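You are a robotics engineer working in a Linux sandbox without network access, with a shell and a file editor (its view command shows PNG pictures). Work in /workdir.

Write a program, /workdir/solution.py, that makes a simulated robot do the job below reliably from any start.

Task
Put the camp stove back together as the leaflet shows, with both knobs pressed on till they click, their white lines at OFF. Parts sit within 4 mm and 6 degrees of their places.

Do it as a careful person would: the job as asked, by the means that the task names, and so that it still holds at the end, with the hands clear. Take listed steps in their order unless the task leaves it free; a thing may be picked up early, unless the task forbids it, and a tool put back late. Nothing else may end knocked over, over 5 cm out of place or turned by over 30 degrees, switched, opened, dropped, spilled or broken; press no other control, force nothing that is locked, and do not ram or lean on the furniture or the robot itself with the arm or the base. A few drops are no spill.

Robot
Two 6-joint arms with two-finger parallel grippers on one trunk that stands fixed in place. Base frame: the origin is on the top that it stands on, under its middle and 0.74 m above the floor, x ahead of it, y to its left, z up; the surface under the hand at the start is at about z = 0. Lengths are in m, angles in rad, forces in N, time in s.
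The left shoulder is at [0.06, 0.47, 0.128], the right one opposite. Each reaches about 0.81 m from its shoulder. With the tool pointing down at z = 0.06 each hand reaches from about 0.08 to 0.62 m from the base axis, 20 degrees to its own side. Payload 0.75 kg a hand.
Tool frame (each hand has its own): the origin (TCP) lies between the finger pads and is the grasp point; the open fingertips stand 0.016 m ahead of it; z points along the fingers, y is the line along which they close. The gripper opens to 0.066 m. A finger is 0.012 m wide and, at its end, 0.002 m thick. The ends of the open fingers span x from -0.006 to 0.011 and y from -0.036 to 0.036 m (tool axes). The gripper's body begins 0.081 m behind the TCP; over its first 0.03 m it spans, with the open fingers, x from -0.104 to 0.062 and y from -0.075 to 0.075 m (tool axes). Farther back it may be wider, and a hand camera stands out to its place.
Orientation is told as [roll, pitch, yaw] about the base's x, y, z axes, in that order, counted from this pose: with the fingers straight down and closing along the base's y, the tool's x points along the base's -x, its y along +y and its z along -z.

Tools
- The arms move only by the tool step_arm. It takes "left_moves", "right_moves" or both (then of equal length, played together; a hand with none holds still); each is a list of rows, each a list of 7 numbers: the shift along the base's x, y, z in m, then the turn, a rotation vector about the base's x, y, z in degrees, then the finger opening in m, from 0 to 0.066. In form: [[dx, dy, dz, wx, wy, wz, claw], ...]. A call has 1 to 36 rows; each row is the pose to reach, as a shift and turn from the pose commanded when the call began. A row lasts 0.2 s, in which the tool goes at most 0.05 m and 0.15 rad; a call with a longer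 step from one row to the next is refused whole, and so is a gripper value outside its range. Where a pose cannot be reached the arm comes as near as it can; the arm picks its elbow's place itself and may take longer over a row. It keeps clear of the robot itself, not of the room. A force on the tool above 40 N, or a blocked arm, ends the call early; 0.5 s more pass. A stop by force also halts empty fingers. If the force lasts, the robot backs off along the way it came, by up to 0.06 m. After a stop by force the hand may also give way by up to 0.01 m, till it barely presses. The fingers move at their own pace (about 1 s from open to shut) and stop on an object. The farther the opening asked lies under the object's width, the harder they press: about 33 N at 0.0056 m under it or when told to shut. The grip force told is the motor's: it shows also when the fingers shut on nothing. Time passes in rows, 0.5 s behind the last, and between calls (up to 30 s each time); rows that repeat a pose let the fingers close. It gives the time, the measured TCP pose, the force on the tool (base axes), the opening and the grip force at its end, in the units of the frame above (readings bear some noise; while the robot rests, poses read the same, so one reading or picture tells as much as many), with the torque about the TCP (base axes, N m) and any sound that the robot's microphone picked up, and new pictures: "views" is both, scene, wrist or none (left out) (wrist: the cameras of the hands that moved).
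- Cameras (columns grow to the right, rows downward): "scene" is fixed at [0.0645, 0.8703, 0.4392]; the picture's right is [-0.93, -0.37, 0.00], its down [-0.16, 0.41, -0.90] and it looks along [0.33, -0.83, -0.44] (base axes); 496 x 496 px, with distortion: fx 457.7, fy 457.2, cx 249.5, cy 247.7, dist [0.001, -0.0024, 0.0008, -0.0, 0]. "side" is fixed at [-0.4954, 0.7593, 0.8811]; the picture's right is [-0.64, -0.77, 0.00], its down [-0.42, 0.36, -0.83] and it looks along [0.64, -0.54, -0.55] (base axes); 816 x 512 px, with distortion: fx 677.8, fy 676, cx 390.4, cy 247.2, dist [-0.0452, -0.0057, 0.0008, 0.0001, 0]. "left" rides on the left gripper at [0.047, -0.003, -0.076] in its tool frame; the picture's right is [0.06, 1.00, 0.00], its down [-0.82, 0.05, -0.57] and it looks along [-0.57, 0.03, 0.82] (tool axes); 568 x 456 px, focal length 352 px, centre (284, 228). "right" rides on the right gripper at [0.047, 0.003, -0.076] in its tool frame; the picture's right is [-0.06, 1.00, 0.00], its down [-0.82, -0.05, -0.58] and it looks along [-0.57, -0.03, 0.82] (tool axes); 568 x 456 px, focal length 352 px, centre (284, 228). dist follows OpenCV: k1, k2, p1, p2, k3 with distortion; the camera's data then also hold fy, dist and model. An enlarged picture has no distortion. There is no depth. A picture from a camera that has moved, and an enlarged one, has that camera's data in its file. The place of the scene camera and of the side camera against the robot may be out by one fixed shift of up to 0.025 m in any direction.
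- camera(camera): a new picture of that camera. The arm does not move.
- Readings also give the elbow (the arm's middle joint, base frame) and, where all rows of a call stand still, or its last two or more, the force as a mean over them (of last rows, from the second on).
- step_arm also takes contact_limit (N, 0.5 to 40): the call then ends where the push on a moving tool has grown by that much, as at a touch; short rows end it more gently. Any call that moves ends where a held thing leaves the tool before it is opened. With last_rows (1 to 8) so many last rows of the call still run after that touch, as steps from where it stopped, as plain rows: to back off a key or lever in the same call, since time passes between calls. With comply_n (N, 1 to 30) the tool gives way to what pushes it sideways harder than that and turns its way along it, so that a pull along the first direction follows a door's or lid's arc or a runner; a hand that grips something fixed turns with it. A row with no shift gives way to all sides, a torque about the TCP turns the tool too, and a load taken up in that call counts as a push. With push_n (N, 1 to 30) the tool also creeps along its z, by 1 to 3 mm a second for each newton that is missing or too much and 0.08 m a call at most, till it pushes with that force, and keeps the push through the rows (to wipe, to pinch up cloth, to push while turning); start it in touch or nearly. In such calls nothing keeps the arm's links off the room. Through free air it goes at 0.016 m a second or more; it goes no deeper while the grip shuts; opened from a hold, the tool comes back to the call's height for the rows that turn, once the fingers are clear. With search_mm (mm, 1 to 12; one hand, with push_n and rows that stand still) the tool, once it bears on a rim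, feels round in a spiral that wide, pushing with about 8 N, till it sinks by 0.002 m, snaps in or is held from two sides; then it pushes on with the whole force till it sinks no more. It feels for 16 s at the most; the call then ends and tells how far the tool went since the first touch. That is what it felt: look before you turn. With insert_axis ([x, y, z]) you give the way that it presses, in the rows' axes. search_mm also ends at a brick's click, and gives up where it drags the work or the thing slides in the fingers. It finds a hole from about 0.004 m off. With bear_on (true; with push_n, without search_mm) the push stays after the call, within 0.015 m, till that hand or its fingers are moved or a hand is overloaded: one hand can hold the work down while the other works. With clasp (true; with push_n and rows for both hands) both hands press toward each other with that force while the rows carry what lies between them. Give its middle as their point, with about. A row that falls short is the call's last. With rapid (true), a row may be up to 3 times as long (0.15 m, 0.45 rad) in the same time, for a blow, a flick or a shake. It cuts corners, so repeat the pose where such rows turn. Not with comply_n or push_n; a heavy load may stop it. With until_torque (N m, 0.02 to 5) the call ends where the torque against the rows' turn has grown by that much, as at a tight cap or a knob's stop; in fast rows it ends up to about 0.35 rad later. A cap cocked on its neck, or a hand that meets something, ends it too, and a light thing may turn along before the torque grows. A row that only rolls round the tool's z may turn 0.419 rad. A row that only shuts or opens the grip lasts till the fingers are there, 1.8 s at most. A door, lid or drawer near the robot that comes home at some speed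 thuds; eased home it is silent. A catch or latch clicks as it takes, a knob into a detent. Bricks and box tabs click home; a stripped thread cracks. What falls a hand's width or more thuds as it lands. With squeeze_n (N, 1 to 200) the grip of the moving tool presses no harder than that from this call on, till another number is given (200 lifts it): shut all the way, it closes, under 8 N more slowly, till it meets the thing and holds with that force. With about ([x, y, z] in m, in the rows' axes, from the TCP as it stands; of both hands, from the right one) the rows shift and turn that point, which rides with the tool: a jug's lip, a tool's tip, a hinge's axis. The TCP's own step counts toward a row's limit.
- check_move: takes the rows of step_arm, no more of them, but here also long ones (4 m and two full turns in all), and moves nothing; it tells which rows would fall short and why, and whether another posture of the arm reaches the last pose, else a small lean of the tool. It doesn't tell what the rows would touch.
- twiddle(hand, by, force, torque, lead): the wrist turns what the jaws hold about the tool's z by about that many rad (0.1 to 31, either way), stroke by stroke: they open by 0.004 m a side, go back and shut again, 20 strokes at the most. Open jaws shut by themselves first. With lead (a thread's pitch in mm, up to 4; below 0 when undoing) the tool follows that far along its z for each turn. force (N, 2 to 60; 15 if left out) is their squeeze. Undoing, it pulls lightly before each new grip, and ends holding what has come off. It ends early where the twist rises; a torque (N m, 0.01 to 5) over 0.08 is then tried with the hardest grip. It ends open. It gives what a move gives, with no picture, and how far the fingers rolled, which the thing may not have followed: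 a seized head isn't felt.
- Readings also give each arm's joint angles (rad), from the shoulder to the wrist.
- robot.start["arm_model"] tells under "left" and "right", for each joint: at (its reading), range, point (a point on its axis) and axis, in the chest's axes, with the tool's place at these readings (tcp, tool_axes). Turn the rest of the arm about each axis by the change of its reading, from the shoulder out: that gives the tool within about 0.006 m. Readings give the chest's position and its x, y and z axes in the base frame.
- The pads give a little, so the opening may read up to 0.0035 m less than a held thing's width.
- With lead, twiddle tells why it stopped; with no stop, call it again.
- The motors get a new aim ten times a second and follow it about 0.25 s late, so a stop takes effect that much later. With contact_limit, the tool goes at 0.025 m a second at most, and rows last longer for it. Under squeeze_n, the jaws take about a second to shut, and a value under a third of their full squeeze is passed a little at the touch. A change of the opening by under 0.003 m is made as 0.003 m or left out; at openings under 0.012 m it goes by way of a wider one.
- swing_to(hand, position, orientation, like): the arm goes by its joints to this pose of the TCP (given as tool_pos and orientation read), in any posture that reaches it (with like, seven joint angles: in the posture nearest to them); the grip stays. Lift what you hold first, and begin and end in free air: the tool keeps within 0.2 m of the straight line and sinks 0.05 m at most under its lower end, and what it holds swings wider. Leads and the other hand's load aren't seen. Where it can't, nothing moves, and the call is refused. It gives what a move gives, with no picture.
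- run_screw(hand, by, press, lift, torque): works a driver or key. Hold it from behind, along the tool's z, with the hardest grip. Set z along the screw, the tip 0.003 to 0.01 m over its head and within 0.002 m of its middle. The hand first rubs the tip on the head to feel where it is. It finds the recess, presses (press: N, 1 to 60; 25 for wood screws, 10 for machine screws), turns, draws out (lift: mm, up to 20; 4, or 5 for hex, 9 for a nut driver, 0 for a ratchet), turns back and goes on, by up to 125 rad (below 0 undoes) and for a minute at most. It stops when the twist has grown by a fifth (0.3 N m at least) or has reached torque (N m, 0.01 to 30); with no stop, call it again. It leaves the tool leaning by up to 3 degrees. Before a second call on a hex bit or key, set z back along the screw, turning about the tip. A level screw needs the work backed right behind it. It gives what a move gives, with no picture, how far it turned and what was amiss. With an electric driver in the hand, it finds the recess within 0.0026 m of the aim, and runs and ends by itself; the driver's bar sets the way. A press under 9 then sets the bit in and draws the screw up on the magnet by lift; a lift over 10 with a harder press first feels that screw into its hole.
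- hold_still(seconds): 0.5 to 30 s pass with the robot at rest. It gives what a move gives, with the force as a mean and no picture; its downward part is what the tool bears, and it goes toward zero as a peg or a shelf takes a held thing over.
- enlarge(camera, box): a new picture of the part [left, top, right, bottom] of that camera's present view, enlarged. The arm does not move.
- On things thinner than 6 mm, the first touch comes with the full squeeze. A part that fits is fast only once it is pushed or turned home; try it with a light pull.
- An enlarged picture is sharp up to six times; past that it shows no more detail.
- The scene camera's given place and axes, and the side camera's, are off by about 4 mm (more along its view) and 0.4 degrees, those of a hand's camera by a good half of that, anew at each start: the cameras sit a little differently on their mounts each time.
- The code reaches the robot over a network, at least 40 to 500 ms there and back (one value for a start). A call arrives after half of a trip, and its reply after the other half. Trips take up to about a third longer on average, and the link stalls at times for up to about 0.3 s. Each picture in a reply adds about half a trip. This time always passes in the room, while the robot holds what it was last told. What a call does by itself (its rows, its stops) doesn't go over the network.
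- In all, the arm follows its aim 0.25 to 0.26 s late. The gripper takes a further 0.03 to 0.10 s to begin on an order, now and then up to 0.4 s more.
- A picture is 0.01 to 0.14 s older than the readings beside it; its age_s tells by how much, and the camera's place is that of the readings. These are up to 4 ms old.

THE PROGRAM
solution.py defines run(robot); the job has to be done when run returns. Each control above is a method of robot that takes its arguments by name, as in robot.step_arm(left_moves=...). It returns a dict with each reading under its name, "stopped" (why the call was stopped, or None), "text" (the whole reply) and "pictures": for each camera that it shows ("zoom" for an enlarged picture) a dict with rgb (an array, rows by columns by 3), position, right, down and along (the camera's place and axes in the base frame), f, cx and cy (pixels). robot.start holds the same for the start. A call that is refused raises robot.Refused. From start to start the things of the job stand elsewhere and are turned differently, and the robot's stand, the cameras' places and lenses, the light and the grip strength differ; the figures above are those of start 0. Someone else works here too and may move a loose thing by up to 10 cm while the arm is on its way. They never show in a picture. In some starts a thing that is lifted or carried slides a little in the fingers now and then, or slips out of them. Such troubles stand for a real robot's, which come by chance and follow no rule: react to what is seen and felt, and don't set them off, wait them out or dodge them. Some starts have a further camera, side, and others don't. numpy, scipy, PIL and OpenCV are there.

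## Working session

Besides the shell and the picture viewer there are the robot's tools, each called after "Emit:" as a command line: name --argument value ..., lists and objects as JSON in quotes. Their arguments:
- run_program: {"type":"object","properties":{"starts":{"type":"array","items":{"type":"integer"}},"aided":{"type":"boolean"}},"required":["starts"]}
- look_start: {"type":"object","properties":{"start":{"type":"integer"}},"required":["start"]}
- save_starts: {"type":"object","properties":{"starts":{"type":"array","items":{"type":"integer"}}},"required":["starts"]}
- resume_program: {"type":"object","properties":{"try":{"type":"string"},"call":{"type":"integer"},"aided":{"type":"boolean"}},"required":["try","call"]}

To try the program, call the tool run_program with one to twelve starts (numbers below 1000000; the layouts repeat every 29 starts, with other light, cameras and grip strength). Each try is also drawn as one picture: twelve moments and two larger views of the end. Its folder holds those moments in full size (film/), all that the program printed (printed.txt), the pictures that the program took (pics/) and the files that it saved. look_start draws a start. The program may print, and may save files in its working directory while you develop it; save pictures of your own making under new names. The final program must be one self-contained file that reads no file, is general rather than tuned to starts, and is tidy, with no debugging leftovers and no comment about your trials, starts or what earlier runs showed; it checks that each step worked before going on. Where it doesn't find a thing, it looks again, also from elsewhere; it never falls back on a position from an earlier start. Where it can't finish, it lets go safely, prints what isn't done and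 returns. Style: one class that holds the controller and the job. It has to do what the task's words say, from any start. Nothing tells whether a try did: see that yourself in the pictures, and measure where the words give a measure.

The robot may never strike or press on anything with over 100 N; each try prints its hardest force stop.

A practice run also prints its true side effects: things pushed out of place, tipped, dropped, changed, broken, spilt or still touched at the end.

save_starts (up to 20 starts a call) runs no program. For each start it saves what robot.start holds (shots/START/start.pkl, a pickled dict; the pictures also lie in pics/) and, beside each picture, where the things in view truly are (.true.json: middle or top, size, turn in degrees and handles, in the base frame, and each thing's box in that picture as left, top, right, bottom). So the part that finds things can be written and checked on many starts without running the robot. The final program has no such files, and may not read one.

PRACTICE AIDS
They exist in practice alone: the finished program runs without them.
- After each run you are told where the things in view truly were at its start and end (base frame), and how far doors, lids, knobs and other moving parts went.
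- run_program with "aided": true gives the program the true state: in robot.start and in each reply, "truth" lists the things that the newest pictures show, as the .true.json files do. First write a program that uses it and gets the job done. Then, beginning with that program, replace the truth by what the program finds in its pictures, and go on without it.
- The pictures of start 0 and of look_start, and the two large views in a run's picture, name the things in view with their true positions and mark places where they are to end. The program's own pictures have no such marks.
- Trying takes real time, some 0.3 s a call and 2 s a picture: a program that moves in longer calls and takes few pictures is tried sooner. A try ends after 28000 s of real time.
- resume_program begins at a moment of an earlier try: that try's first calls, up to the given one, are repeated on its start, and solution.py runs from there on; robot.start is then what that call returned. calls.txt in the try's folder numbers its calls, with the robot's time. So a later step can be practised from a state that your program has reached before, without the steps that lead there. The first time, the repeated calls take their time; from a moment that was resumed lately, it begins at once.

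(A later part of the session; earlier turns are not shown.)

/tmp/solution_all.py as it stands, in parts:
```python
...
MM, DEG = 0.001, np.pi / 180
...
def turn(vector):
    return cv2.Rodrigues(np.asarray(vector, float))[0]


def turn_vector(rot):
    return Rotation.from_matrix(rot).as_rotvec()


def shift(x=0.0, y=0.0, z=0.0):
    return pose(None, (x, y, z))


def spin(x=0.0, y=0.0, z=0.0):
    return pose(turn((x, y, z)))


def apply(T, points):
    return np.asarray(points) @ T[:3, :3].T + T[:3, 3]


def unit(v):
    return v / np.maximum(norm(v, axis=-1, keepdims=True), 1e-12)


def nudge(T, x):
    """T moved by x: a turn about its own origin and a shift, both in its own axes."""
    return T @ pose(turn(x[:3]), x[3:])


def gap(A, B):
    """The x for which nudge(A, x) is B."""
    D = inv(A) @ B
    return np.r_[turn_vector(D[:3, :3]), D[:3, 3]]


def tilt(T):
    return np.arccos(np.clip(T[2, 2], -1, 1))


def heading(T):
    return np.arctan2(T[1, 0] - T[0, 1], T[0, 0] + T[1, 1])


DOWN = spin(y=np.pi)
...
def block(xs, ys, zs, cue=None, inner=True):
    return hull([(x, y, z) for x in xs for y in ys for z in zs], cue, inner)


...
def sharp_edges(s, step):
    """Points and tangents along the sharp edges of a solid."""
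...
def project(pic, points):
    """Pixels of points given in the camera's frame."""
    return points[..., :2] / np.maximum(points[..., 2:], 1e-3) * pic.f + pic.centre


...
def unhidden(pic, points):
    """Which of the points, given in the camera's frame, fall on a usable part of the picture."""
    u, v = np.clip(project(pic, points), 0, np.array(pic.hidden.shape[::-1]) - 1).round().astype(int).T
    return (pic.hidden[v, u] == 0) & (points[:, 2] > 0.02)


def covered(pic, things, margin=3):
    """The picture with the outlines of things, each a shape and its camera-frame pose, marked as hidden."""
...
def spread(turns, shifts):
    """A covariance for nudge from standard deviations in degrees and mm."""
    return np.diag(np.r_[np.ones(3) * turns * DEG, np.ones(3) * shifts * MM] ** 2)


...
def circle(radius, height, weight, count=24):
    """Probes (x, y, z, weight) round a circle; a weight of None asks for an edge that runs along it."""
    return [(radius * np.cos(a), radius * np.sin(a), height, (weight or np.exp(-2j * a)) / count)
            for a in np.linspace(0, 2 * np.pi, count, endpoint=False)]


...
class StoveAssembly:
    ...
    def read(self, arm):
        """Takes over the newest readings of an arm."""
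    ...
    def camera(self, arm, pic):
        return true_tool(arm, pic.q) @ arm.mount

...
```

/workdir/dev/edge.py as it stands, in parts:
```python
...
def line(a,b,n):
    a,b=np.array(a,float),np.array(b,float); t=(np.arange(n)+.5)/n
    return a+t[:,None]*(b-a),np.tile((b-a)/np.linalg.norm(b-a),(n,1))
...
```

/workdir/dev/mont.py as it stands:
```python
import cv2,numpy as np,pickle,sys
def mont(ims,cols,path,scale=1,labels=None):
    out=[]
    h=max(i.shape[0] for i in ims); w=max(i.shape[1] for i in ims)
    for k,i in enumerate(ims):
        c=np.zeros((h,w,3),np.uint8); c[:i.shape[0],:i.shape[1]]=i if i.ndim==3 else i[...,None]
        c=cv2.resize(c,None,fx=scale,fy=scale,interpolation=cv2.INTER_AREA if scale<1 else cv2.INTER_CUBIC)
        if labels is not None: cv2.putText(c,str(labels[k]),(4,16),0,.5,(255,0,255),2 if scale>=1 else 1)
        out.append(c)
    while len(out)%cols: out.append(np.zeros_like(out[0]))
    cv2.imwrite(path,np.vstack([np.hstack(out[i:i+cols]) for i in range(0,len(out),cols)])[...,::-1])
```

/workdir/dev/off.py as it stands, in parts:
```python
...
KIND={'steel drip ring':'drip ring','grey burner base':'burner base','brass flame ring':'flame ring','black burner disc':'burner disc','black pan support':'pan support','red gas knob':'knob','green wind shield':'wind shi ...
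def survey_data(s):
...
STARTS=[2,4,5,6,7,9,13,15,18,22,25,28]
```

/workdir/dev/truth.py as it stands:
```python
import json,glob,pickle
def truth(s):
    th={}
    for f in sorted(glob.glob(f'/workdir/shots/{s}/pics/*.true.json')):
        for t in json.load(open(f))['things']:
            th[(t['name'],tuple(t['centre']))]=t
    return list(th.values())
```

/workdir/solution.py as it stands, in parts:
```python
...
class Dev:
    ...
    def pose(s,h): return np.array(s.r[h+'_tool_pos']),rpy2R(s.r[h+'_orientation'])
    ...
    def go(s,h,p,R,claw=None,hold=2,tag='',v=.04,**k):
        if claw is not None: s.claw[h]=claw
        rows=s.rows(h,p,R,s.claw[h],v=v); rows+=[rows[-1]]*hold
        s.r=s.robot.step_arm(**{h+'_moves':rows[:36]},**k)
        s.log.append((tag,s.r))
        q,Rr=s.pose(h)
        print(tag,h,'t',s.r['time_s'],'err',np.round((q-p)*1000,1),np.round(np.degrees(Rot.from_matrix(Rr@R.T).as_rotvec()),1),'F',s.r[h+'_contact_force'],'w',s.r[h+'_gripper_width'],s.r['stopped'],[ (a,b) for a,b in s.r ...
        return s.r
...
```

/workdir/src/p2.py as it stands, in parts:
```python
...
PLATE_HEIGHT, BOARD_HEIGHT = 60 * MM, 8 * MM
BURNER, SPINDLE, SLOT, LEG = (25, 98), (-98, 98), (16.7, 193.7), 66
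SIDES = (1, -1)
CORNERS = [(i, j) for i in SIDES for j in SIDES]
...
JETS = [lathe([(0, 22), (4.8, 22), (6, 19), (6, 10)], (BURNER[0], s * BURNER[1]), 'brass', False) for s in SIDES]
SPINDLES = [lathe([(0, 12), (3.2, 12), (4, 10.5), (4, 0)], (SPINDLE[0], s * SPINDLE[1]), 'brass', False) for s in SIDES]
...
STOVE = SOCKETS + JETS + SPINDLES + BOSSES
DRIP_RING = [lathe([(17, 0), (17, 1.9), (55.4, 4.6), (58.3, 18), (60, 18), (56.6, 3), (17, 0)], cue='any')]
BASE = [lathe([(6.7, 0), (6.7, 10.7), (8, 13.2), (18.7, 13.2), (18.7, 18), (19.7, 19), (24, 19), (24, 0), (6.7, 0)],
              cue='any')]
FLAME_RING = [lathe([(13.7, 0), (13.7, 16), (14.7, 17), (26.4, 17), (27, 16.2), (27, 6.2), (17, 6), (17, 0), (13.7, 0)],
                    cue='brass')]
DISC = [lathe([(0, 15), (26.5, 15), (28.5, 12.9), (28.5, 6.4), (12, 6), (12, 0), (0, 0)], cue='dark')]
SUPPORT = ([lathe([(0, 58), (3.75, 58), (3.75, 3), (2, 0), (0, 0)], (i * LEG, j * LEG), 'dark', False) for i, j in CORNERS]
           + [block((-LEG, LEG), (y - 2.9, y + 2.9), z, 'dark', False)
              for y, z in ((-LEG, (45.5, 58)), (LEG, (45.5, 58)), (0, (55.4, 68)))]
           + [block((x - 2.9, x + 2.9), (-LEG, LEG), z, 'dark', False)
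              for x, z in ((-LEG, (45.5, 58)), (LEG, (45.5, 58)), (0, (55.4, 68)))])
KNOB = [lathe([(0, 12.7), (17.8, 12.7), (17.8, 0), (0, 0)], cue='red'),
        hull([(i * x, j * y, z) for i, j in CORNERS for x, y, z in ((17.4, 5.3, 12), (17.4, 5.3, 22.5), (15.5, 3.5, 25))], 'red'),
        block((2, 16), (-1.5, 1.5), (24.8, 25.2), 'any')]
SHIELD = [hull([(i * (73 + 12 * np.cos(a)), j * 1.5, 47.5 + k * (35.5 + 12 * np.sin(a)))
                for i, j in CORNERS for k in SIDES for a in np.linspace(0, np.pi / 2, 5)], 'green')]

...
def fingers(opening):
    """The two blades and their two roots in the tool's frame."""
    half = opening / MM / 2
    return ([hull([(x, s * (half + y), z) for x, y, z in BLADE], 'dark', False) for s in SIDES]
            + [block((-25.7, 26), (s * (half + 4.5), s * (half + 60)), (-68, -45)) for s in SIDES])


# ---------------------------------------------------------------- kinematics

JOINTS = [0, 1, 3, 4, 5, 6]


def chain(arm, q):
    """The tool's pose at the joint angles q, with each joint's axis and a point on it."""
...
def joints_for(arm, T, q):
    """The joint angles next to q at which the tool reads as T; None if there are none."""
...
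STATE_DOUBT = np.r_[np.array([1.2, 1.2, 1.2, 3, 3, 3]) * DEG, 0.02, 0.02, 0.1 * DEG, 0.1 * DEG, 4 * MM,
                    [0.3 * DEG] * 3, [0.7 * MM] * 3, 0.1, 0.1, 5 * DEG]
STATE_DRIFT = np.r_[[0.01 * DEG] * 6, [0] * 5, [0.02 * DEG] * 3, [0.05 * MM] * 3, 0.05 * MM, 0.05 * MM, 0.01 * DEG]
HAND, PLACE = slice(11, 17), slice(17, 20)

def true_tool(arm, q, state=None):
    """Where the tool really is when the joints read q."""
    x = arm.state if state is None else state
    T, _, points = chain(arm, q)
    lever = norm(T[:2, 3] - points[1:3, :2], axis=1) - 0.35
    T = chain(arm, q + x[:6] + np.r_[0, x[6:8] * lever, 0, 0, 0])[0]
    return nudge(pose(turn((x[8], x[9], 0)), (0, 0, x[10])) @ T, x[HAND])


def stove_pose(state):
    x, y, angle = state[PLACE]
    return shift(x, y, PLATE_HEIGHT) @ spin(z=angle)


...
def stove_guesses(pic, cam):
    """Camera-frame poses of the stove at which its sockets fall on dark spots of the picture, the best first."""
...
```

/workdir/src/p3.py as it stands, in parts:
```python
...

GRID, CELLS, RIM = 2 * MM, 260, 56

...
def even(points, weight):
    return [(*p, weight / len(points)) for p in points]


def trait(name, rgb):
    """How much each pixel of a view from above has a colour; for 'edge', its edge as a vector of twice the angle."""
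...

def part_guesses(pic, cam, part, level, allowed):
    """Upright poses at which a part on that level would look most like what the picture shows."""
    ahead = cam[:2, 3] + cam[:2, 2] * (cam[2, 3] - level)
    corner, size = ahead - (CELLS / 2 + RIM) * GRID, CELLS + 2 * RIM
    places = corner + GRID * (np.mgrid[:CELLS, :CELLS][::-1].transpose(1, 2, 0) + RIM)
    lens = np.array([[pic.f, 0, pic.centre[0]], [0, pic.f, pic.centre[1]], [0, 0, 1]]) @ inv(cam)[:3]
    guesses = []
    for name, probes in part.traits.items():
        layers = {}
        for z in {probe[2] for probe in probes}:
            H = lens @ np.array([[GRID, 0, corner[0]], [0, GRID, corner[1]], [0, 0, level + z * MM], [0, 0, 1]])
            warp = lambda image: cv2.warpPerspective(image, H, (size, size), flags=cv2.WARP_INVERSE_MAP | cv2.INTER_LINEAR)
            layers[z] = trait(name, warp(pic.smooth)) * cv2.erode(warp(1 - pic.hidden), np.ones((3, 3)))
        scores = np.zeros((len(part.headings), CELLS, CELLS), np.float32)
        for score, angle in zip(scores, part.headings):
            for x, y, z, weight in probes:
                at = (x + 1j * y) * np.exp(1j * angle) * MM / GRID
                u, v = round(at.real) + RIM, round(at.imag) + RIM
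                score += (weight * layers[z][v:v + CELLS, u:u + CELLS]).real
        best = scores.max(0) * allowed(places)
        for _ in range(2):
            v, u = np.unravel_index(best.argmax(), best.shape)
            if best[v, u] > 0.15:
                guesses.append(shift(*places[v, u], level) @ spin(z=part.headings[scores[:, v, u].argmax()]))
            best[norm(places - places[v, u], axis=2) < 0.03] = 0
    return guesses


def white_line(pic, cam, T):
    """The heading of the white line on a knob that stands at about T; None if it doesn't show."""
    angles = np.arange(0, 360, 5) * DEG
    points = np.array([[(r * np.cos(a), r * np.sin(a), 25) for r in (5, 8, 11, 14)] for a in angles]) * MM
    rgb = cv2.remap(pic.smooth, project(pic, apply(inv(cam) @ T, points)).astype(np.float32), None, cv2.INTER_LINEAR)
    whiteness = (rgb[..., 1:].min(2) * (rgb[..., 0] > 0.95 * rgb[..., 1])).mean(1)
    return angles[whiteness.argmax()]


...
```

View /tmp/m.png

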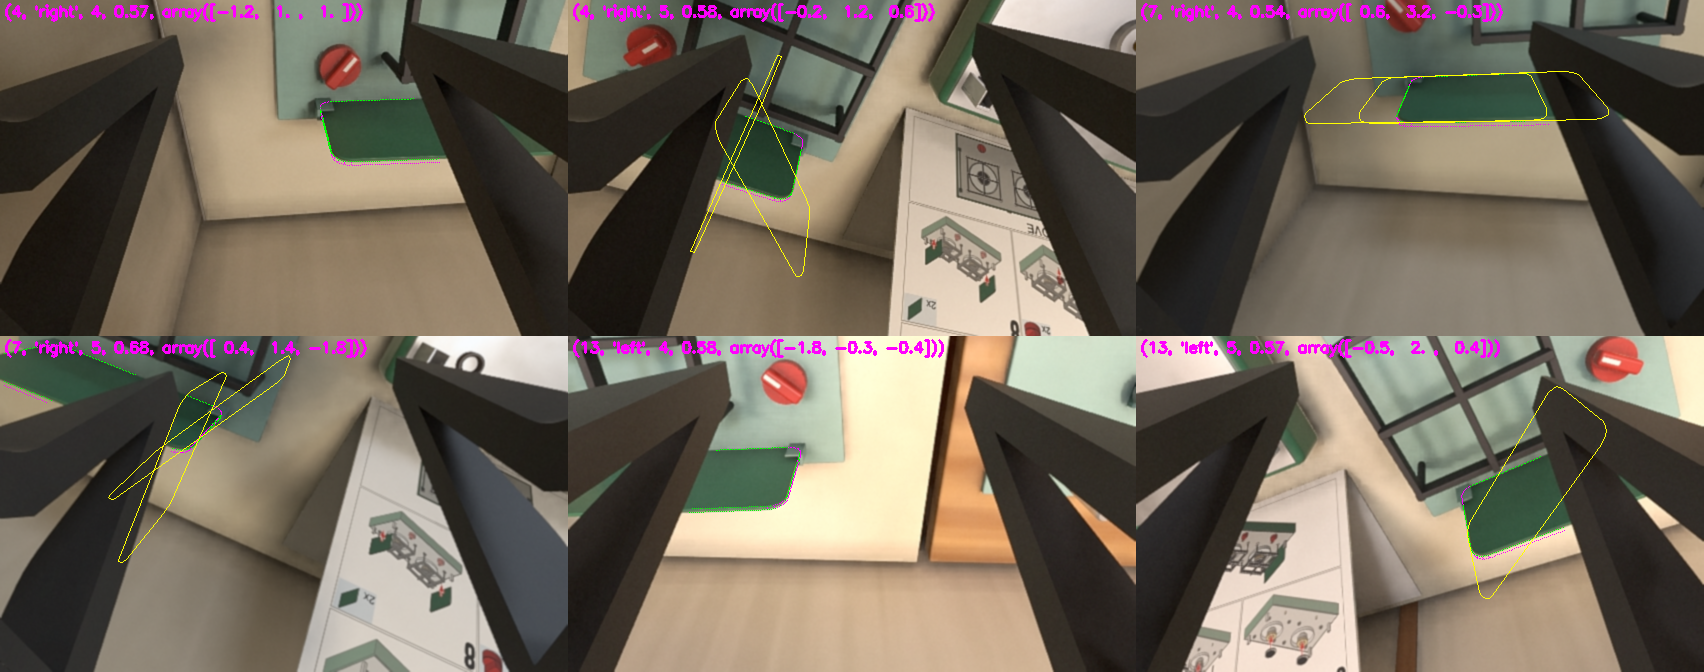

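```bash
cd /workdir; cat > /tmp/t6.py <<'E'
exec(open('/workdir/dev/off.py').read())
im=np.full((720,760,3),255,np.uint8); col=dict(zip(KIND.values(),[(120,120,255),(120,120,120),(230,180,0),(0,0,0),(150,0,150),(255,0,0),(0,140,0)]))
px=lambda x,y:(int(730-(y)*1000),int(690-x*1000))
sh=[]
for s in range(29):
    tr=truth(s); st=[t for t in tr if 'camp stove' in t['name']][0]
    for t in tr:
        if t['name'] in KIND:
            x,y,z=t['centre']; cv2.circle(im,px(x,abs(y)),4,col[KIND[t['name']]],-1 if y>0 else 1)
            if 'shield' in t['name']: sh.append((round(np.hypot(x-.06,abs(y)-.47),3),s,x,y,t['yaw']))
    for sd in(1,-1): cv2.drawMarker(im,px(st['centre'][0]+.027,sd*st['centre'][1]+.098),(0,150,150))
for r in(100,200,300,400,500,600): cv2.circle(im,px(.06,.47),r,(200,200,200))
for a in range(-90,46,15): cv2.line(im,px(.06,.47),px(.06+.65*np.cos(a*DEG),.47+.65*np.sin(a*DEG)),(220,220,220))
mont([im],1,'/tmp/m.png'); print(sorted(sh)[::-1][:8])
print([ (t['name'],t['centre'],t['size']) for t in truth(0) if t['name'] not in KIND])
E
python /tmp/t6.py
```

```text
[(np.float64(0.574), 5, 0.616, 0.329, 1.0), (np.float64(0.574), 3, 0.62, -0.346, 3.0), (np.float64(0.569), 24, 0.618, 0.358, 5.0), (np.float64(0.566), 23, 0.611, 0.339, -1.0), (np.float64(0.566), 15, 0.59, 0.271, -1.0), (np.float64(0.563), 26, 0.61, -0.35, 1.0), (np.float64(0.562), 21, 0.604, 0.327, -2.0), (np.float64(0.561), 22, 0.605, 0.335, 2.0)]
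[('green camp stove', [0.374, -0.039, 0.048], [0.42, 0.26, 0.095]), ('left stove parts board', [0.417, 0.317, 0.017], [0.25, 0.38, 0.033])]
```

View /tmp/m.png

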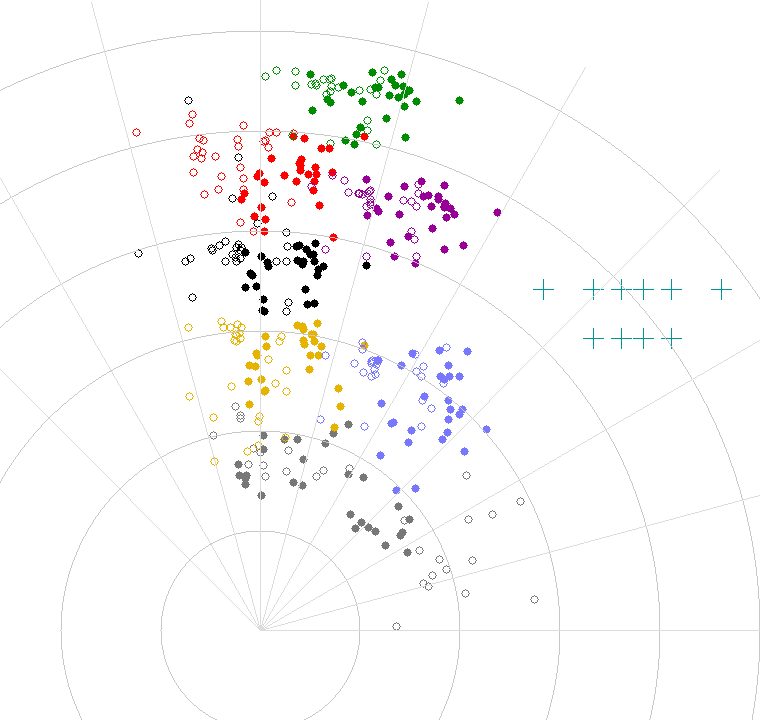

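```bash
cd /workdir; cat > /tmp/t7.py <<'E'
exec(open('/workdir/dev/off.py').read())
ims=[];lab=[]
for s in (4,6,7,15,25,28):
    for S,arm,pics,parts,oks in survey_data(s):
        if arm.name!='right': continue
        acc=np.zeros((500,400,3));w=np.zeros((500,400))+1e-9
        for pic in pics:
            cam=S.camera(arm,pic); K=np.array([[pic.f,0,pic.centre[0]],[0,pic.f,pic.centre[1]],[0,0,1]])@inv(cam)[:3]
            H=K@np.array([[0,-.002,.9],[-.002,0,0],[0,0,0],[0,0,1]])
            wp=lambda i:cv2.warpPerspective(i,H,(400,500),flags=cv2.WARP_INVERSE_MAP|1)
            uu,vv=np.meshgrid(np.arange(400),np.arange(500)); d=H[2,0]*uu+H[2,1]*vv+H[2,2]
            m=wp((1-pic.hidden).astype(np.float32))*(d>.05)/np.maximum(d,.05)**8; acc+=wp(pic.smooth)*m[...,None]; w+=m
        im=(255*(np.clip(acc/w[...,None],0,255)/255)**.7).astype(np.uint8)
        for y in(.6,.65,.7,.75): im[::6,int(y/.002)]=(255,0,255)
        for x in(.6,.7,.8): im[int((.9-x)/.002),::6]=(255,0,255)
        ims.append(im[:430,100:]);lab.append(s)
mont(ims,6,'/tmp/m.png',1,lab)
E
python /tmp/t7.py
```

```text
(no output)
```

View /tmp/m.png

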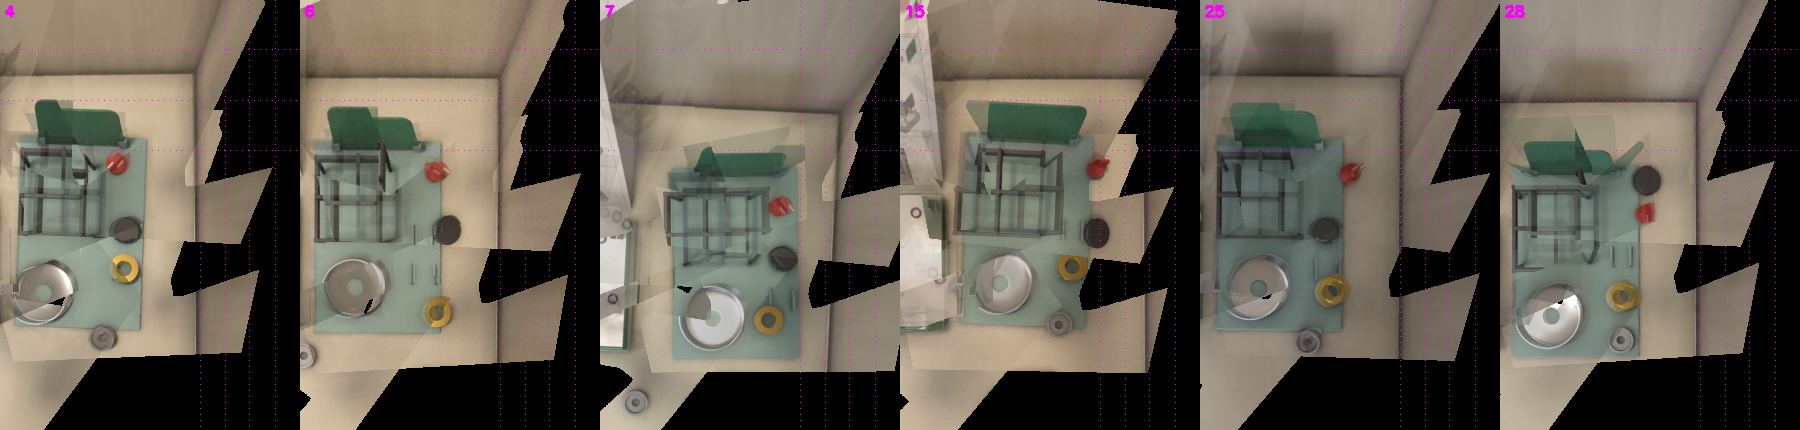

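```bash
cd /workdir/src; python - <<'E'
s=open('p2.py').read()
s=s.replace("""for a in np.linspace(0, np.pi / 2, 5)], 'green')]""","""for a in np.linspace(0, np.pi / 2, 5)], 'green', False)]""")
s=s.replace('''

# ---------------------------------------------------------------- kinematics
''','''

def hand(opening):
    """The fingers, the gripper's body and its camera."""
    return fingers(opening) + [block((-104, 62), (-75, 75), (-150, -81)), block((35, 62), (-22, 22), (-90, -66))]


# What stands round the work, in the stove's frame: its body, its posts, the leaflet and the table's bounds.
FIXTURES = [block((-130, 130), (-210, 210), (-60, 0)), block((160, 290), (-215, 215), (-60, 210)),
            block((380, 900), (-900, 900), (-100, 600))]
FIXTURES += [block((-900, 900), (s * 610, s * 900), (-100, 600)) for s in SIDES]
POSTS = [block((SLOT[0] + i * 74, SLOT[0] + i * 88.4), (j * SLOT[1] - 5.4, j * SLOT[1] + 5.4), (0, 35)) for i, j in CORNERS]


def cloud(shape):
    return np.vstack([np.vstack([s.corners, sharp_edges(s, 8 * MM)[:, :3]]) if s.profile is None else s.corners for s in shape])


def distance(shape, points):
    """About how far the nearest of the points lies outside a shape of convex solids (below 0: inside)."""
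    return min((s.planes[:, :3] @ points.T + s.planes[:, 3:]).max(0).min() for s in shape) if len(points) else np.inf


# ---------------------------------------------------------------- kinematics
''')
s=s.replace('''def true_tool(arm, q, state=None):
    """Where the tool really is when the joints read q."""
    x = arm.state if state is None else state
    T, _, points = chain(arm, q)
    lever = norm(T[:2, 3] - points[1:3, :2], axis=1) - 0.35
    T = chain(arm, q + x[:6] + np.r_[0, x[6:8] * lever, 0, 0, 0])[0]
    return nudge(pose(turn((x[8], x[9], 0)), (0, 0, x[10])) @ T, x[HAND])
''','''def joint_errors(arm, q, x):
    T, _, points = chain(arm, q)
    return x[:6] + np.r_[0, x[6:8] * (norm(T[:2, 3] - points[1:3, :2], axis=1) - 0.35), 0, 0, 0]


def stand(x):
    return pose(turn((x[8], x[9], 0)), (0, 0, x[10]))


def true_tool(arm, q, state=None):
    """Where the tool really is when the joints read q."""
    x = arm.state if state is None else state
    return nudge(stand(x) @ chain(arm, q + joint_errors(arm, q, x))[0], x[HAND])


def stretch(arm, T):
    """How far the wrist is from the shoulder with the tool at T."""
    return norm(T[:3, 3] - arm.hand_length * T[:3, 2] - arm.points[1])


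def aim(arm, T, q=None):
    """The joint readings that really put the tool at T, elbow up; None if the arm can't get there."""
    if stretch(arm, T) > arm.length - 2 * MM:
        return None
    if q is None:
        wrist = T[:2, 3] - arm.hand_length * T[:2, 2] - arm.points[0, :2]
        swing = np.angle((wrist @ (1, 1j)) / ((arm.points[4, :2] - arm.points[0, :2]) @ (1, 1j)))
        q = np.array([arm.zero[0] + swing * arm.axes[0, 2], 0, 1.4, 0, 1.6, 0])
        q[5] = heading(inv(chain(arm, q)[0]) @ T) * np.sign(arm.axes[5] @ arm.home[:3, 2])
    q = joints_for(arm, inv(stand(arm.state)) @ T @ inv(nudge(np.eye(4), arm.state[HAND])), q)
    if q is None:
        return None
    q = q - joint_errors(arm, q, arm.state)
    return q if ((q > arm.limits[0] + 0.06) & (q < arm.limits[1] - 0.06)).all() else None
''')
open('p2.py','w').write(s)

s=open('p3.py').read()
a=s.index('def part_guesses'); b=s.index('def white_line')
s=s[:a]+'''def view_from_above(views, name, corner, height):
    """A trait of the pictures, laid out on a level grid; each place is taken from the nearest pictures of it."""
    size = CELLS + 2 * RIM
    cells = np.array([[GRID, 0, corner[0]], [0, GRID, corner[1]], [0, 0, height], [0, 0, 1]])
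    v, u = np.mgrid[:size, :size].astype(np.float32)
    total, weights = 0, 1e-9
    for pic, cam in views:
        H = np.array([[pic.f, 0, pic.centre[0]], [0, pic.f, pic.centre[1]], [0, 0, 1]]) @ inv(cam)[:3] @ cells
        image, seen = (cv2.warpPerspective(source, H, (size, size), flags=cv2.WARP_INVERSE_MAP | cv2.INTER_LINEAR)
                       for source in (pic.smooth, 1 - pic.hidden))
        x, y, z = ((cam[:3, 3] - cells[:3, 2]) / GRID).astype(np.float32)
        weight = cv2.erode(seen, np.ones((3, 3))) * (H[2, 0] * u + H[2, 1] * v + H[2, 2] > 0.03)
        weight = weight * (z ** 2 / ((u - x) ** 2 + (v - y) ** 2 + z ** 2)) ** 6
        total, weights = total + weight * trait(name, image), weights + weight
    return total / weights


def part_guesses(views, part, middle, level, allowed):
    """Upright poses near middle at which a part on that level would look most like what the pictures show."""
    corner = middle - (CELLS / 2 + RIM) * GRID
    places = corner + GRID * (np.mgrid[:CELLS, :CELLS][::-1].transpose(1, 2, 0) + RIM)
    guesses = []
    for name, probes in part.traits.items():
        layers = {z: view_from_above(views, name, corner, level + z * MM) for z in {probe[2] for probe in probes}}
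        scores = np.zeros((len(part.headings), CELLS, CELLS), np.float32)
        for score, angle in zip(scores, part.headings):
            for x, y, z, weight in probes:
                at = (x + 1j * y) * np.exp(1j * angle) * MM / GRID
                u, v = round(at.real) + RIM, round(at.imag) + RIM
                score += (weight * layers[z][v:v + CELLS, u:u + CELLS]).real
        best = scores.max(0) * allowed(places)
        for _ in range(3):
            v, u = np.unravel_index(best.argmax(), best.shape)
            if best[v, u] > 0.15:
                guesses.append(shift(*places[v, u], level) @ spin(z=part.headings[scores[:, v, u].argmax()]))
            best[norm(places - places[v, u], axis=2) < 0.03] = 0
    return guesses


def colours(views, T, points):
    """The colours that the pictures show at points (mm) of a thing at T."""
    found = [np.zeros((0, 3))]
    for pic, cam in views:
        Q = apply(inv(cam) @ T, np.array(points)[:, :3].real * MM)
        u, v = project(pic, Q[unhidden(pic, Q)]).round().astype(int).T
        found.append(pic.smooth[v, u] + 8)
    return np.vstack(found)


def white_line(views, T):
    """The angle about a knob's own axis at which its white line shows."""
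    def whiteness(angle):
        r, g, b = colours(views, T @ spin(z=angle), [(x, 0, 25) for x in (5, 8, 11, 14)]).T
        return (np.minimum(g, b) * (r > 0.95 * g)).sum() / max(len(r), 3)
    return max(np.arange(0, 360, 6) * DEG, key=whiteness)


def grip(point, slant=0, about=0):
    """The tool's pose on a part that it holds from above at a point (mm), leaning by a given angle."""
    return lambda lean: (shift(*np.multiply(point, MM)) @ spin(z=about * DEG) @ spin(x=slant * DEG) @ DOWN
                         @ spin(y=lean) @ shift(-3 * MM, 0, -13 * MM + 4 * MM * np.sin(-abs(lean))))


def kind(name, shape, place, seat, entry, width, opening, grips, turns, traits, headings=(0,), leans=False):
    """A kind of part.

    place is where it belongs on the left half of the stove, seat how high, and entry how far above that it first
    meets something (mm). width is what the fingers close on, opening what they come with, and turns the number of
    headings at which it looks the same. traits tells how it is recognised; with leans it may lie tilted."""
    points = cloud(shape)
    return Rec(name=name, shape=shape, place=place, seat=seat * MM, entry=entry * MM, width=width * MM,
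               opening=opening * MM, grips=grips, turns=np.arange(turns) * 2 * np.pi / turns, traits=traits,
               headings=np.array(headings) * DEG, leans=leans, points=points, height=points[:, 2].max(),
               bulk=[block(*np.c_[points.min(0), points.max(0)] / MM)])


LENGTHS = (-60, -45, -30, -15, 15, 30, 45, 60)
PARTS = [
    kind('drip ring', DRIP_RING, BURNER, seat=0, entry=10, width=1.7, opening=20, turns=24,
         grips=[grip((0, 57.6, 11), -12.5), grip((0, -57.6, 11), 12.5)],
         traits={'edge': circle(59.5, 18, None, 48) + circle(17, 2, None)}),
    kind('burner base', BASE, BURNER, seat=10, entry=12, width=48, opening=66, turns=24, leans=True,
         grips=[grip((0, 0, 11))],
         traits={'edge': circle(23.6, 19, None) + circle(18.5, 19, None) + circle(7, 13, None, 12)}),
    kind('flame ring', FLAME_RING, BURNER, seat=23, entry=6, width=54, opening=66, turns=24, leans=True,
         grips=[grip((0, 0, 11))],
         traits={'yellow': circle(20, 17, 1) + circle(36, 17, -1), 'edge': circle(26.6, 17, None) + circle(14, 17, None)}),
    kind('burner disc', DISC, BURNER, seat=34, entry=6, width=57, opening=66, turns=24, leans=True,
         grips=[grip((0, 0, 10))],
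         traits={'dark': circle(22, 13, 0.6) + circle(8, 13, 0.4, 8) + circle(36, 13, -1)}),
    kind('pan support', SUPPORT, BURNER, seat=0, entry=6, width=5.8, opening=28, turns=4, headings=range(-45, 45, 5),
         grips=[grip((14, 0, 60))],
         traits={'dark': even([p for a in LENGTHS for b, z in ((-LEG, 54), (0, 63), (LEG, 54)) for p in ((a, b, z), (b, a, z))], 1)
                 + even([p for a in (-33, 33) for b in (-80, -52, -14, 14, 52, 80) for p in ((a, b, 54), (b, a, 54))], -1)}),
    kind('knob', KNOB, SPINDLE, seat=0, entry=12, width=10.6, opening=28, turns=1, leans=True,
         grips=[grip((0, 0, 17)), grip((0, 0, 17), about=180)],
         traits={'red': circle(13, 13, 0.7, 12) + circle(5, 13, 0.3, 6) + circle(30, 13, -1)}),
    kind('wind shield', SHIELD, SLOT, seat=0, entry=35, width=3, opening=28, turns=2, headings=range(0, 180, 6),
         grips=[grip((0, 0, 77))],
         traits={'green': even([(x, 0, z) for x in (-76, -50, -25, 0, 25, 50, 76) for z in (40, 84)], 1)
                 + even([(x, 0, 106) for x in (-70, -35, 0, 35, 70)] + [(x, 0, z) for x in (-95, 95) for z in (40, 84)], -1)}),
]


def merit(fit):
    """From 0 to 1, how well a fitted shape explains the pictures."""
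    return min(fit.count / (fit.total + 25), fit.support + 0.1)


def fit_part(views, part, T):
    """Fits a part that stands at about T, upright or leaning on something."""
    doubt = spread(10, 6) if part.leans else spread((1.5, 1.5, 4), 6)
    starts = [T]
    if part.leans:
        top = T @ shift(z=part.height)
        level = shift(*top[:3, 3]) @ spin(z=heading(T))
        starts += [level @ spin(*angle * np.array([np.cos(a), np.sin(a)])) @ shift(z=-part.height)
                   for angle, a in [(0, 0)] + [(20 * DEG, k * np.pi / 3) for k in range(6)]]
    if part.shape is KNOB:
        starts = [T @ spin(z=white_line(views, T)) for T in starts]
    fits = [fit_shape(views, part.shape, T, doubt, (9, 5, 3), step=2.5 * MM) for T in starts]
    best = max(fits, key=lambda fit: merit(fit) - 0.1 * tilt(fit.T) * part.leans)
    return fit_shape(views, part.shape, best.T, doubt, (3, 2))

'''
s=s.replace('GRID, CELLS, RIM = 2 * MM, 260, 56','GRID, CELLS, RIM = 2 * MM, 340, 56')
open('p3.py','w').write(s)
E
cat > p4.py <<'E'

# ---------------------------------------------------------------- the controller and the job

PLAY = np.array([3.5, 17, 9.5, 5.5, 5.7, 5.5]) / 1000  # how far each joint trails its command while it moves, rad
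OPEN = 0.066


class Setback(Exception):
    """A step didn't come off."""


class StoveAssembly:
    """Controls the two arms and does the job."""

    def __init__(self, robot):
        self.robot, self.reply = robot, robot.start
        self.arms = [self.new_arm('left', 1), self.new_arm('right', -1)]

    # ------------------------------------------------------------ the arms' state

    def new_arm(self, name, side):
        model = self.reply['arm_model'][name]
        chest = pose(np.transpose(self.reply['chest axes']), self.reply['chest position'])
        points = apply(chest, model['point'])[JOINTS]
        home = chest @ pose(Rotation.from_matrix(np.transpose(model['tool_axes'])).as_matrix(), model['tcp'])
        arm = Rec(name=name, side=side, zero=np.array(model['at'])[JOINTS], limits=np.array(model['range'])[JOINTS].T,
                  points=points, axes=unit(np.array(model['axis'])[JOINTS] @ chest[:3, :3].T), home=home,
                  length=norm(points[2] - points[1]) + norm(points[4] - points[2]), hand_length=norm(home[:3, 3] - points[4]),
                  state=np.zeros(len(STATE_DOUBT)), doubt=np.diag(STATE_DOUBT ** 2), play=PLAY.copy(), lag=np.zeros(6),
                  opening=OPEN, held=None, placed={}, loose={}, pictures=[], knows_stove=False)
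        self.read(arm)
        shot = self.reply['pictures'][name]
        axes = Rotation.from_matrix(np.c_[shot['right'], shot['down'], shot['along']]).as_matrix()
        arm.mount = inv(chain(arm, arm.q)[0]) @ pose(axes, shot['position'])
        return arm

    def read(self, arm):
        """Takes over the newest readings of an arm."""
        reading = lambda key: self.reply[f'{arm.name}_{key}']
        tool = pose(Rotation.from_euler('xyz', reading('orientation')).as_matrix(), reading('tool_pos')) @ DOWN
        angles = np.array(reading('joint angles'))[JOINTS]
        q = joints_for(arm, tool, angles)
        arm.q = angles if q is None or abs(q - angles).max() > 0.02 else q
        arm.width = reading('gripper_width')

    def tool(self, arm):
        return true_tool(arm, arm.q)

    def seat(self, arm, part):
        """Where that arm's part belongs, in the stove's frame."""
        return shift(part.place[0] * MM, arm.side * part.place[1] * MM, part.seat)

    # ------------------------------------------------------------ moving

    def rows(self, arm, path):
        """The rows that lead the joints along a path in spite of their friction, and the lag at its end."""
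        lag, last = np.clip(arm.lag, -arm.play, arm.play), arm.q
        start, rows = chain(arm, arm.q + arm.lag)[0], [np.zeros(6)]
        for q in path:
            moving = abs(q - last) > 3e-4
            way = np.sign(q - last) * arm.play
            lag = np.where(moving & (lag * way < 0.9 * way * way), 0.9 * way, lag)
            last = np.where(moving, q, last)
            T = chain(arm, q + lag)[0]
            before = pose(turn(rows[-1][3:]), rows[-1][:3])
            move = turn_vector(T[:3, :3] @ start[:3, :3].T @ before[:3, :3].T), T[:3, 3] - start[:3, 3] - before[:3, 3]
            count = int(max(norm(move[0]) / 0.147, norm(move[1]) / 0.049)) + 1
            for share in np.arange(1, count + 1) / count:
                rows.append(np.r_[before[:3, 3] + share * move[1], turn_vector(turn(share * move[0]) @ before[:3, :3])])
        return [[*row[:3].tolist(), *(row[3:] / DEG).tolist(), float(arm.opening)] for row in rows[1:]], lag

    def drive(self, paths, look=False, touching=False, **options):
        """Leads arms along paths of joint readings, given as (arm, path); tells whether it ran to its end."""
        while max(len(path) for _, path in paths) > 28:
            if not self.drive([(arm, path[:24]) for arm, path in paths], touching=touching, **options):
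                return False
            paths = [(arm, path[24:] or path[-1:]) for arm, path in paths]
        plans = [self.rows(arm, path) for arm, path in paths]
        count = max(len(rows) for rows, _ in plans) + look
        moves = {f'{arm.name}_moves': rows + rows[-1:] * (count - len(rows)) for (arm, _), (rows, _) in zip(paths, plans)}
        self.reply = self.robot.step_arm(**moves, views='wrist' if look else 'none', **options)
        whole = not self.reply['stopped'] and not any('out of reach' in key for key in self.reply)
        for (arm, path), (_, lag) in zip(paths, plans):
            before = arm.q
            self.read(arm)
            arm.lag = path[-1] + lag - arm.q if whole else np.zeros(6)
            if whole and not touching:
                moved = (abs(lag) > 0.85 * arm.play) & (abs(arm.q - before) > 0.002)
                arm.lag = np.where(moved, np.sign(lag) * arm.play, np.clip(arm.lag, -arm.play, arm.play))
        return whole

    def straight(self, arm, goal, step=0.03, q=None):
        """The joint path on which the tool goes straight to goal."""
        q = arm.q if q is None else q
        start, path = true_tool(arm, q), []
        move = gap(start, goal)
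        count = int(max(norm(move[:3]) / 0.11, norm(move[3:]) / step)) + 1
        for share in np.arange(1, count + 1) / count:
            q = aim(arm, nudge(start, share * move), q)
            if q is None:
                raise Setback('a pose is out of reach')
            path.append(q)
        return path

    def sweep(self, arm, q, end):
        """The path on which the joints go evenly from q to end, the tool sinking no lower than on a straight line."""
        poses = [true_tool(arm, q + share * (end - q)) for share in np.linspace(0, 1, 7)]
        moves = np.array([gap(a, b) for a, b in zip(poses, poses[1:])])
        count = int(6 * max(norm(moves[:, :3], axis=1).max() / 0.135, norm(moves[:, 3:], axis=1).max() / 0.044)) + 1
        path = []
        for share in np.r_[np.arange(0.5, count), count] / count:
            angles = q + share * (end - q)
            T = true_tool(arm, angles)
            sag = (1 - share) * poses[0][2, 3] + share * poses[-1][2, 3] - T[2, 3]
            raised = aim(arm, shift(z=sag) @ T, angles) if sag > MM else None
            path.append(angles if raised is None else raised)
        return path

    def raised(self, arm, q, height):
        """The joints with the tool brought up to a height, and drawn in as far as that needs."""
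        T = true_tool(arm, q)
        T[2, 3] = max(T[2, 3], height)
        inward = unit(arm.points[0, :2] - T[:2, 3])
        while stretch(arm, T) > arm.length - 8 * MM:
            T[:2, 3] += 2 * MM * inward
        higher = aim(arm, T, q)
        return q if higher is None else higher

    def route(self, arm, goal):
        """A joint path to goal, over whatever stands in the way."""
        end = aim(arm, goal)
        if end is None:
            raise Setback('a pose is out of reach')
        room = self.room(arm)
        ends = [true_tool(arm, q) for q in (arm.q, end)]
        needed = min(20 * MM, *(room(T) - 2 * MM for T in ends))
        low, high = sorted(T[2, 3] for T in ends)
        routes = []
        for height in [low] + list(high + np.arange(0, 0.15, 0.025)):
            stops = [arm.q, self.raised(arm, arm.q, height), self.raised(arm, end, height), end]
            legs = [self.sweep(arm, a, b) for a, b in zip(stops, stops[1:]) if abs(a - b).max() > 0.002]
            path = [q for leg in legs for q in leg] or [end]
            routes.append((min(room(true_tool(arm, q)) for q in path), path))
            if routes[-1][0] >= needed:
                break
        return max(routes, key=lambda route: route[0])[1]

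    def travel(self, arm, goal, look=False):
        if not self.drive([(arm, self.route(arm, goal))], look):
            raise Setback(self.reply['stopped'] or 'the arm fell short')

    def glide(self, arm, goal, step=0.03, look=False):
        if not self.drive([(arm, self.straight(arm, goal, step))], look):
            raise Setback(self.reply['stopped'] or 'the arm fell short')

    def settle(self, arm, goal, point, level=0.5 * MM, upright=2 * MM):
        """Corrects the tool till a point that rides with it is where it would be with the tool at goal."""
        for _ in range(4):
            now = self.tool(arm)
            error = apply(goal, point) - apply(now, point)
            askew = norm(gap(now, goal)[:3]) > 0.5 * DEG
            if norm(error[:2]) < level and abs(error[2]) < upright and not askew:
                return
            if abs(error[2]) < upright:
                error[2] = min(error[2], -0.3 * MM)
            q = aim(arm, goal if askew else shift(*error) @ now, arm.q)
            if q is None:
                raise Setback('a pose is out of reach')
            if not askew:
                _, axes, points = chain(arm, arm.q)
                q = arm.q + np.r_[np.linalg.solve(np.cross(axes, apply(now, point) - points)[:3].T, error), 0, 0, 0]
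                if abs(q - arm.q).max() > 0.05:
                    q = aim(arm, goal, arm.q)
            self.drive([(arm, [q])])

    def set_fingers(self, arm, opening):
        arm.opening = opening
        self.drive([(arm, [arm.q])], touching=True)

    # ------------------------------------------------------------ keeping clear

    def room(self, arm, opening=None, without=None, load=True):
        """A function that tells how far the hand, with what it holds, is from other things at a tool pose."""
        stove = stove_pose(arm.state)
        things = [apply(item.T, item.part.points) for item in arm.loose.values() if item is not without]
        things += [apply(stove @ self.seat(other, part), part.points) for other in self.arms for part in other.placed.values()]
        things = np.vstack(things + [apply(stove, cloud(POSTS + JETS + SPINDLES))])
        solids = hand(arm.width if opening is None else opening)
        outline = cloud(solids)
        held = arm.held if load else None
        if held:
            outline = np.vstack([outline, apply(held.T, held.part.points)])

        def clearance(T):
            near = apply(inv(T), things[norm(things - T[:3, 3], axis=1) < 0.22])
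            gaps = [distance(solids, near), distance(FIXTURES, apply(inv(stove) @ T, outline))]
            if held:
                gaps.append(distance(held.part.bulk, apply(inv(held.T), near)))
            return min(gaps)
        return clearance

    # ------------------------------------------------------------ seeing

    def picture(self, arm, hide_fingers=True):
        shot = self.reply['pictures'][arm.name]
        hidden = np.ones(shot['rgb'].shape[:2], np.uint8)
        hidden[4:-4, 4:-4] = 0
        pic = Rec(smooth=cv2.GaussianBlur(shot['rgb'].astype(np.float32), (0, 0), 0.7), hidden=hidden, q=arm.q,
                  f=shot['f'], centre=np.array([shot['cx'], shot['cy']]) - 0.5)
        return covered(pic, [(fingers(arm.width), inv(arm.mount))], 5) if hide_fingers else pic

    def snap(self, arm):
        self.reply = {**self.reply, **self.robot.camera(camera=arm.name)}
        return self.picture(arm)

    def camera(self, arm, pic):
        return true_tool(arm, pic.q) @ arm.mount

    def views(self, arm, pictures):
        return [(pic, self.camera(arm, pic)) for pic in pictures]

    def locate_camera(self, arm):
        """Finds where the camera sits on the hand from the outline of the open fingers."""
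        fit = fit_shape([(self.picture(arm, False), arm.mount)], fingers(arm.width)[:2], np.eye(4), spread(0.12, 5),
                        (30, 20, 12, 6, 3, 2), step=0.7 * MM)
        if fit.support > 0.5:
            arm.mount = inv(fit.T) @ arm.mount
        return fit.support > 0.5

    def stove_view(self, arm, pic):
        """The picture without what the parts on the stove and in the hand hide."""
        stove = inv(self.camera(arm, pic)) @ stove_pose(arm.state)
        things = [(part.shape, stove @ self.seat(other, part)) for other in self.arms for part in other.placed.values()]
        if arm.held:
            things.append((arm.held.part.shape, inv(arm.mount) @ arm.held.T))
        return [(covered(pic, things), np.eye(4))]

    def learn(self, arm, pic, measure):
        """Updates the arm's calibration; measure(expected, doubt) fits the stove in the camera's frame."""
        seen = lambda x: inv(true_tool(arm, pic.q, x) @ arm.mount) @ stove_pose(x)
        T, P = seen(arm.state), arm.doubt + np.diag(STATE_DRIFT ** 2)
        J = np.array([gap(T, seen(arm.state + step)) for step in 1e-5 * np.eye(len(P))]).T / 1e-5
        S = J @ P @ J.T + J[:, HAND] @ spread(0.06, 0.2) @ J[:, HAND].T
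        fit = measure(T, S)
        if fit:
            gain = P @ J.T @ inv(S)
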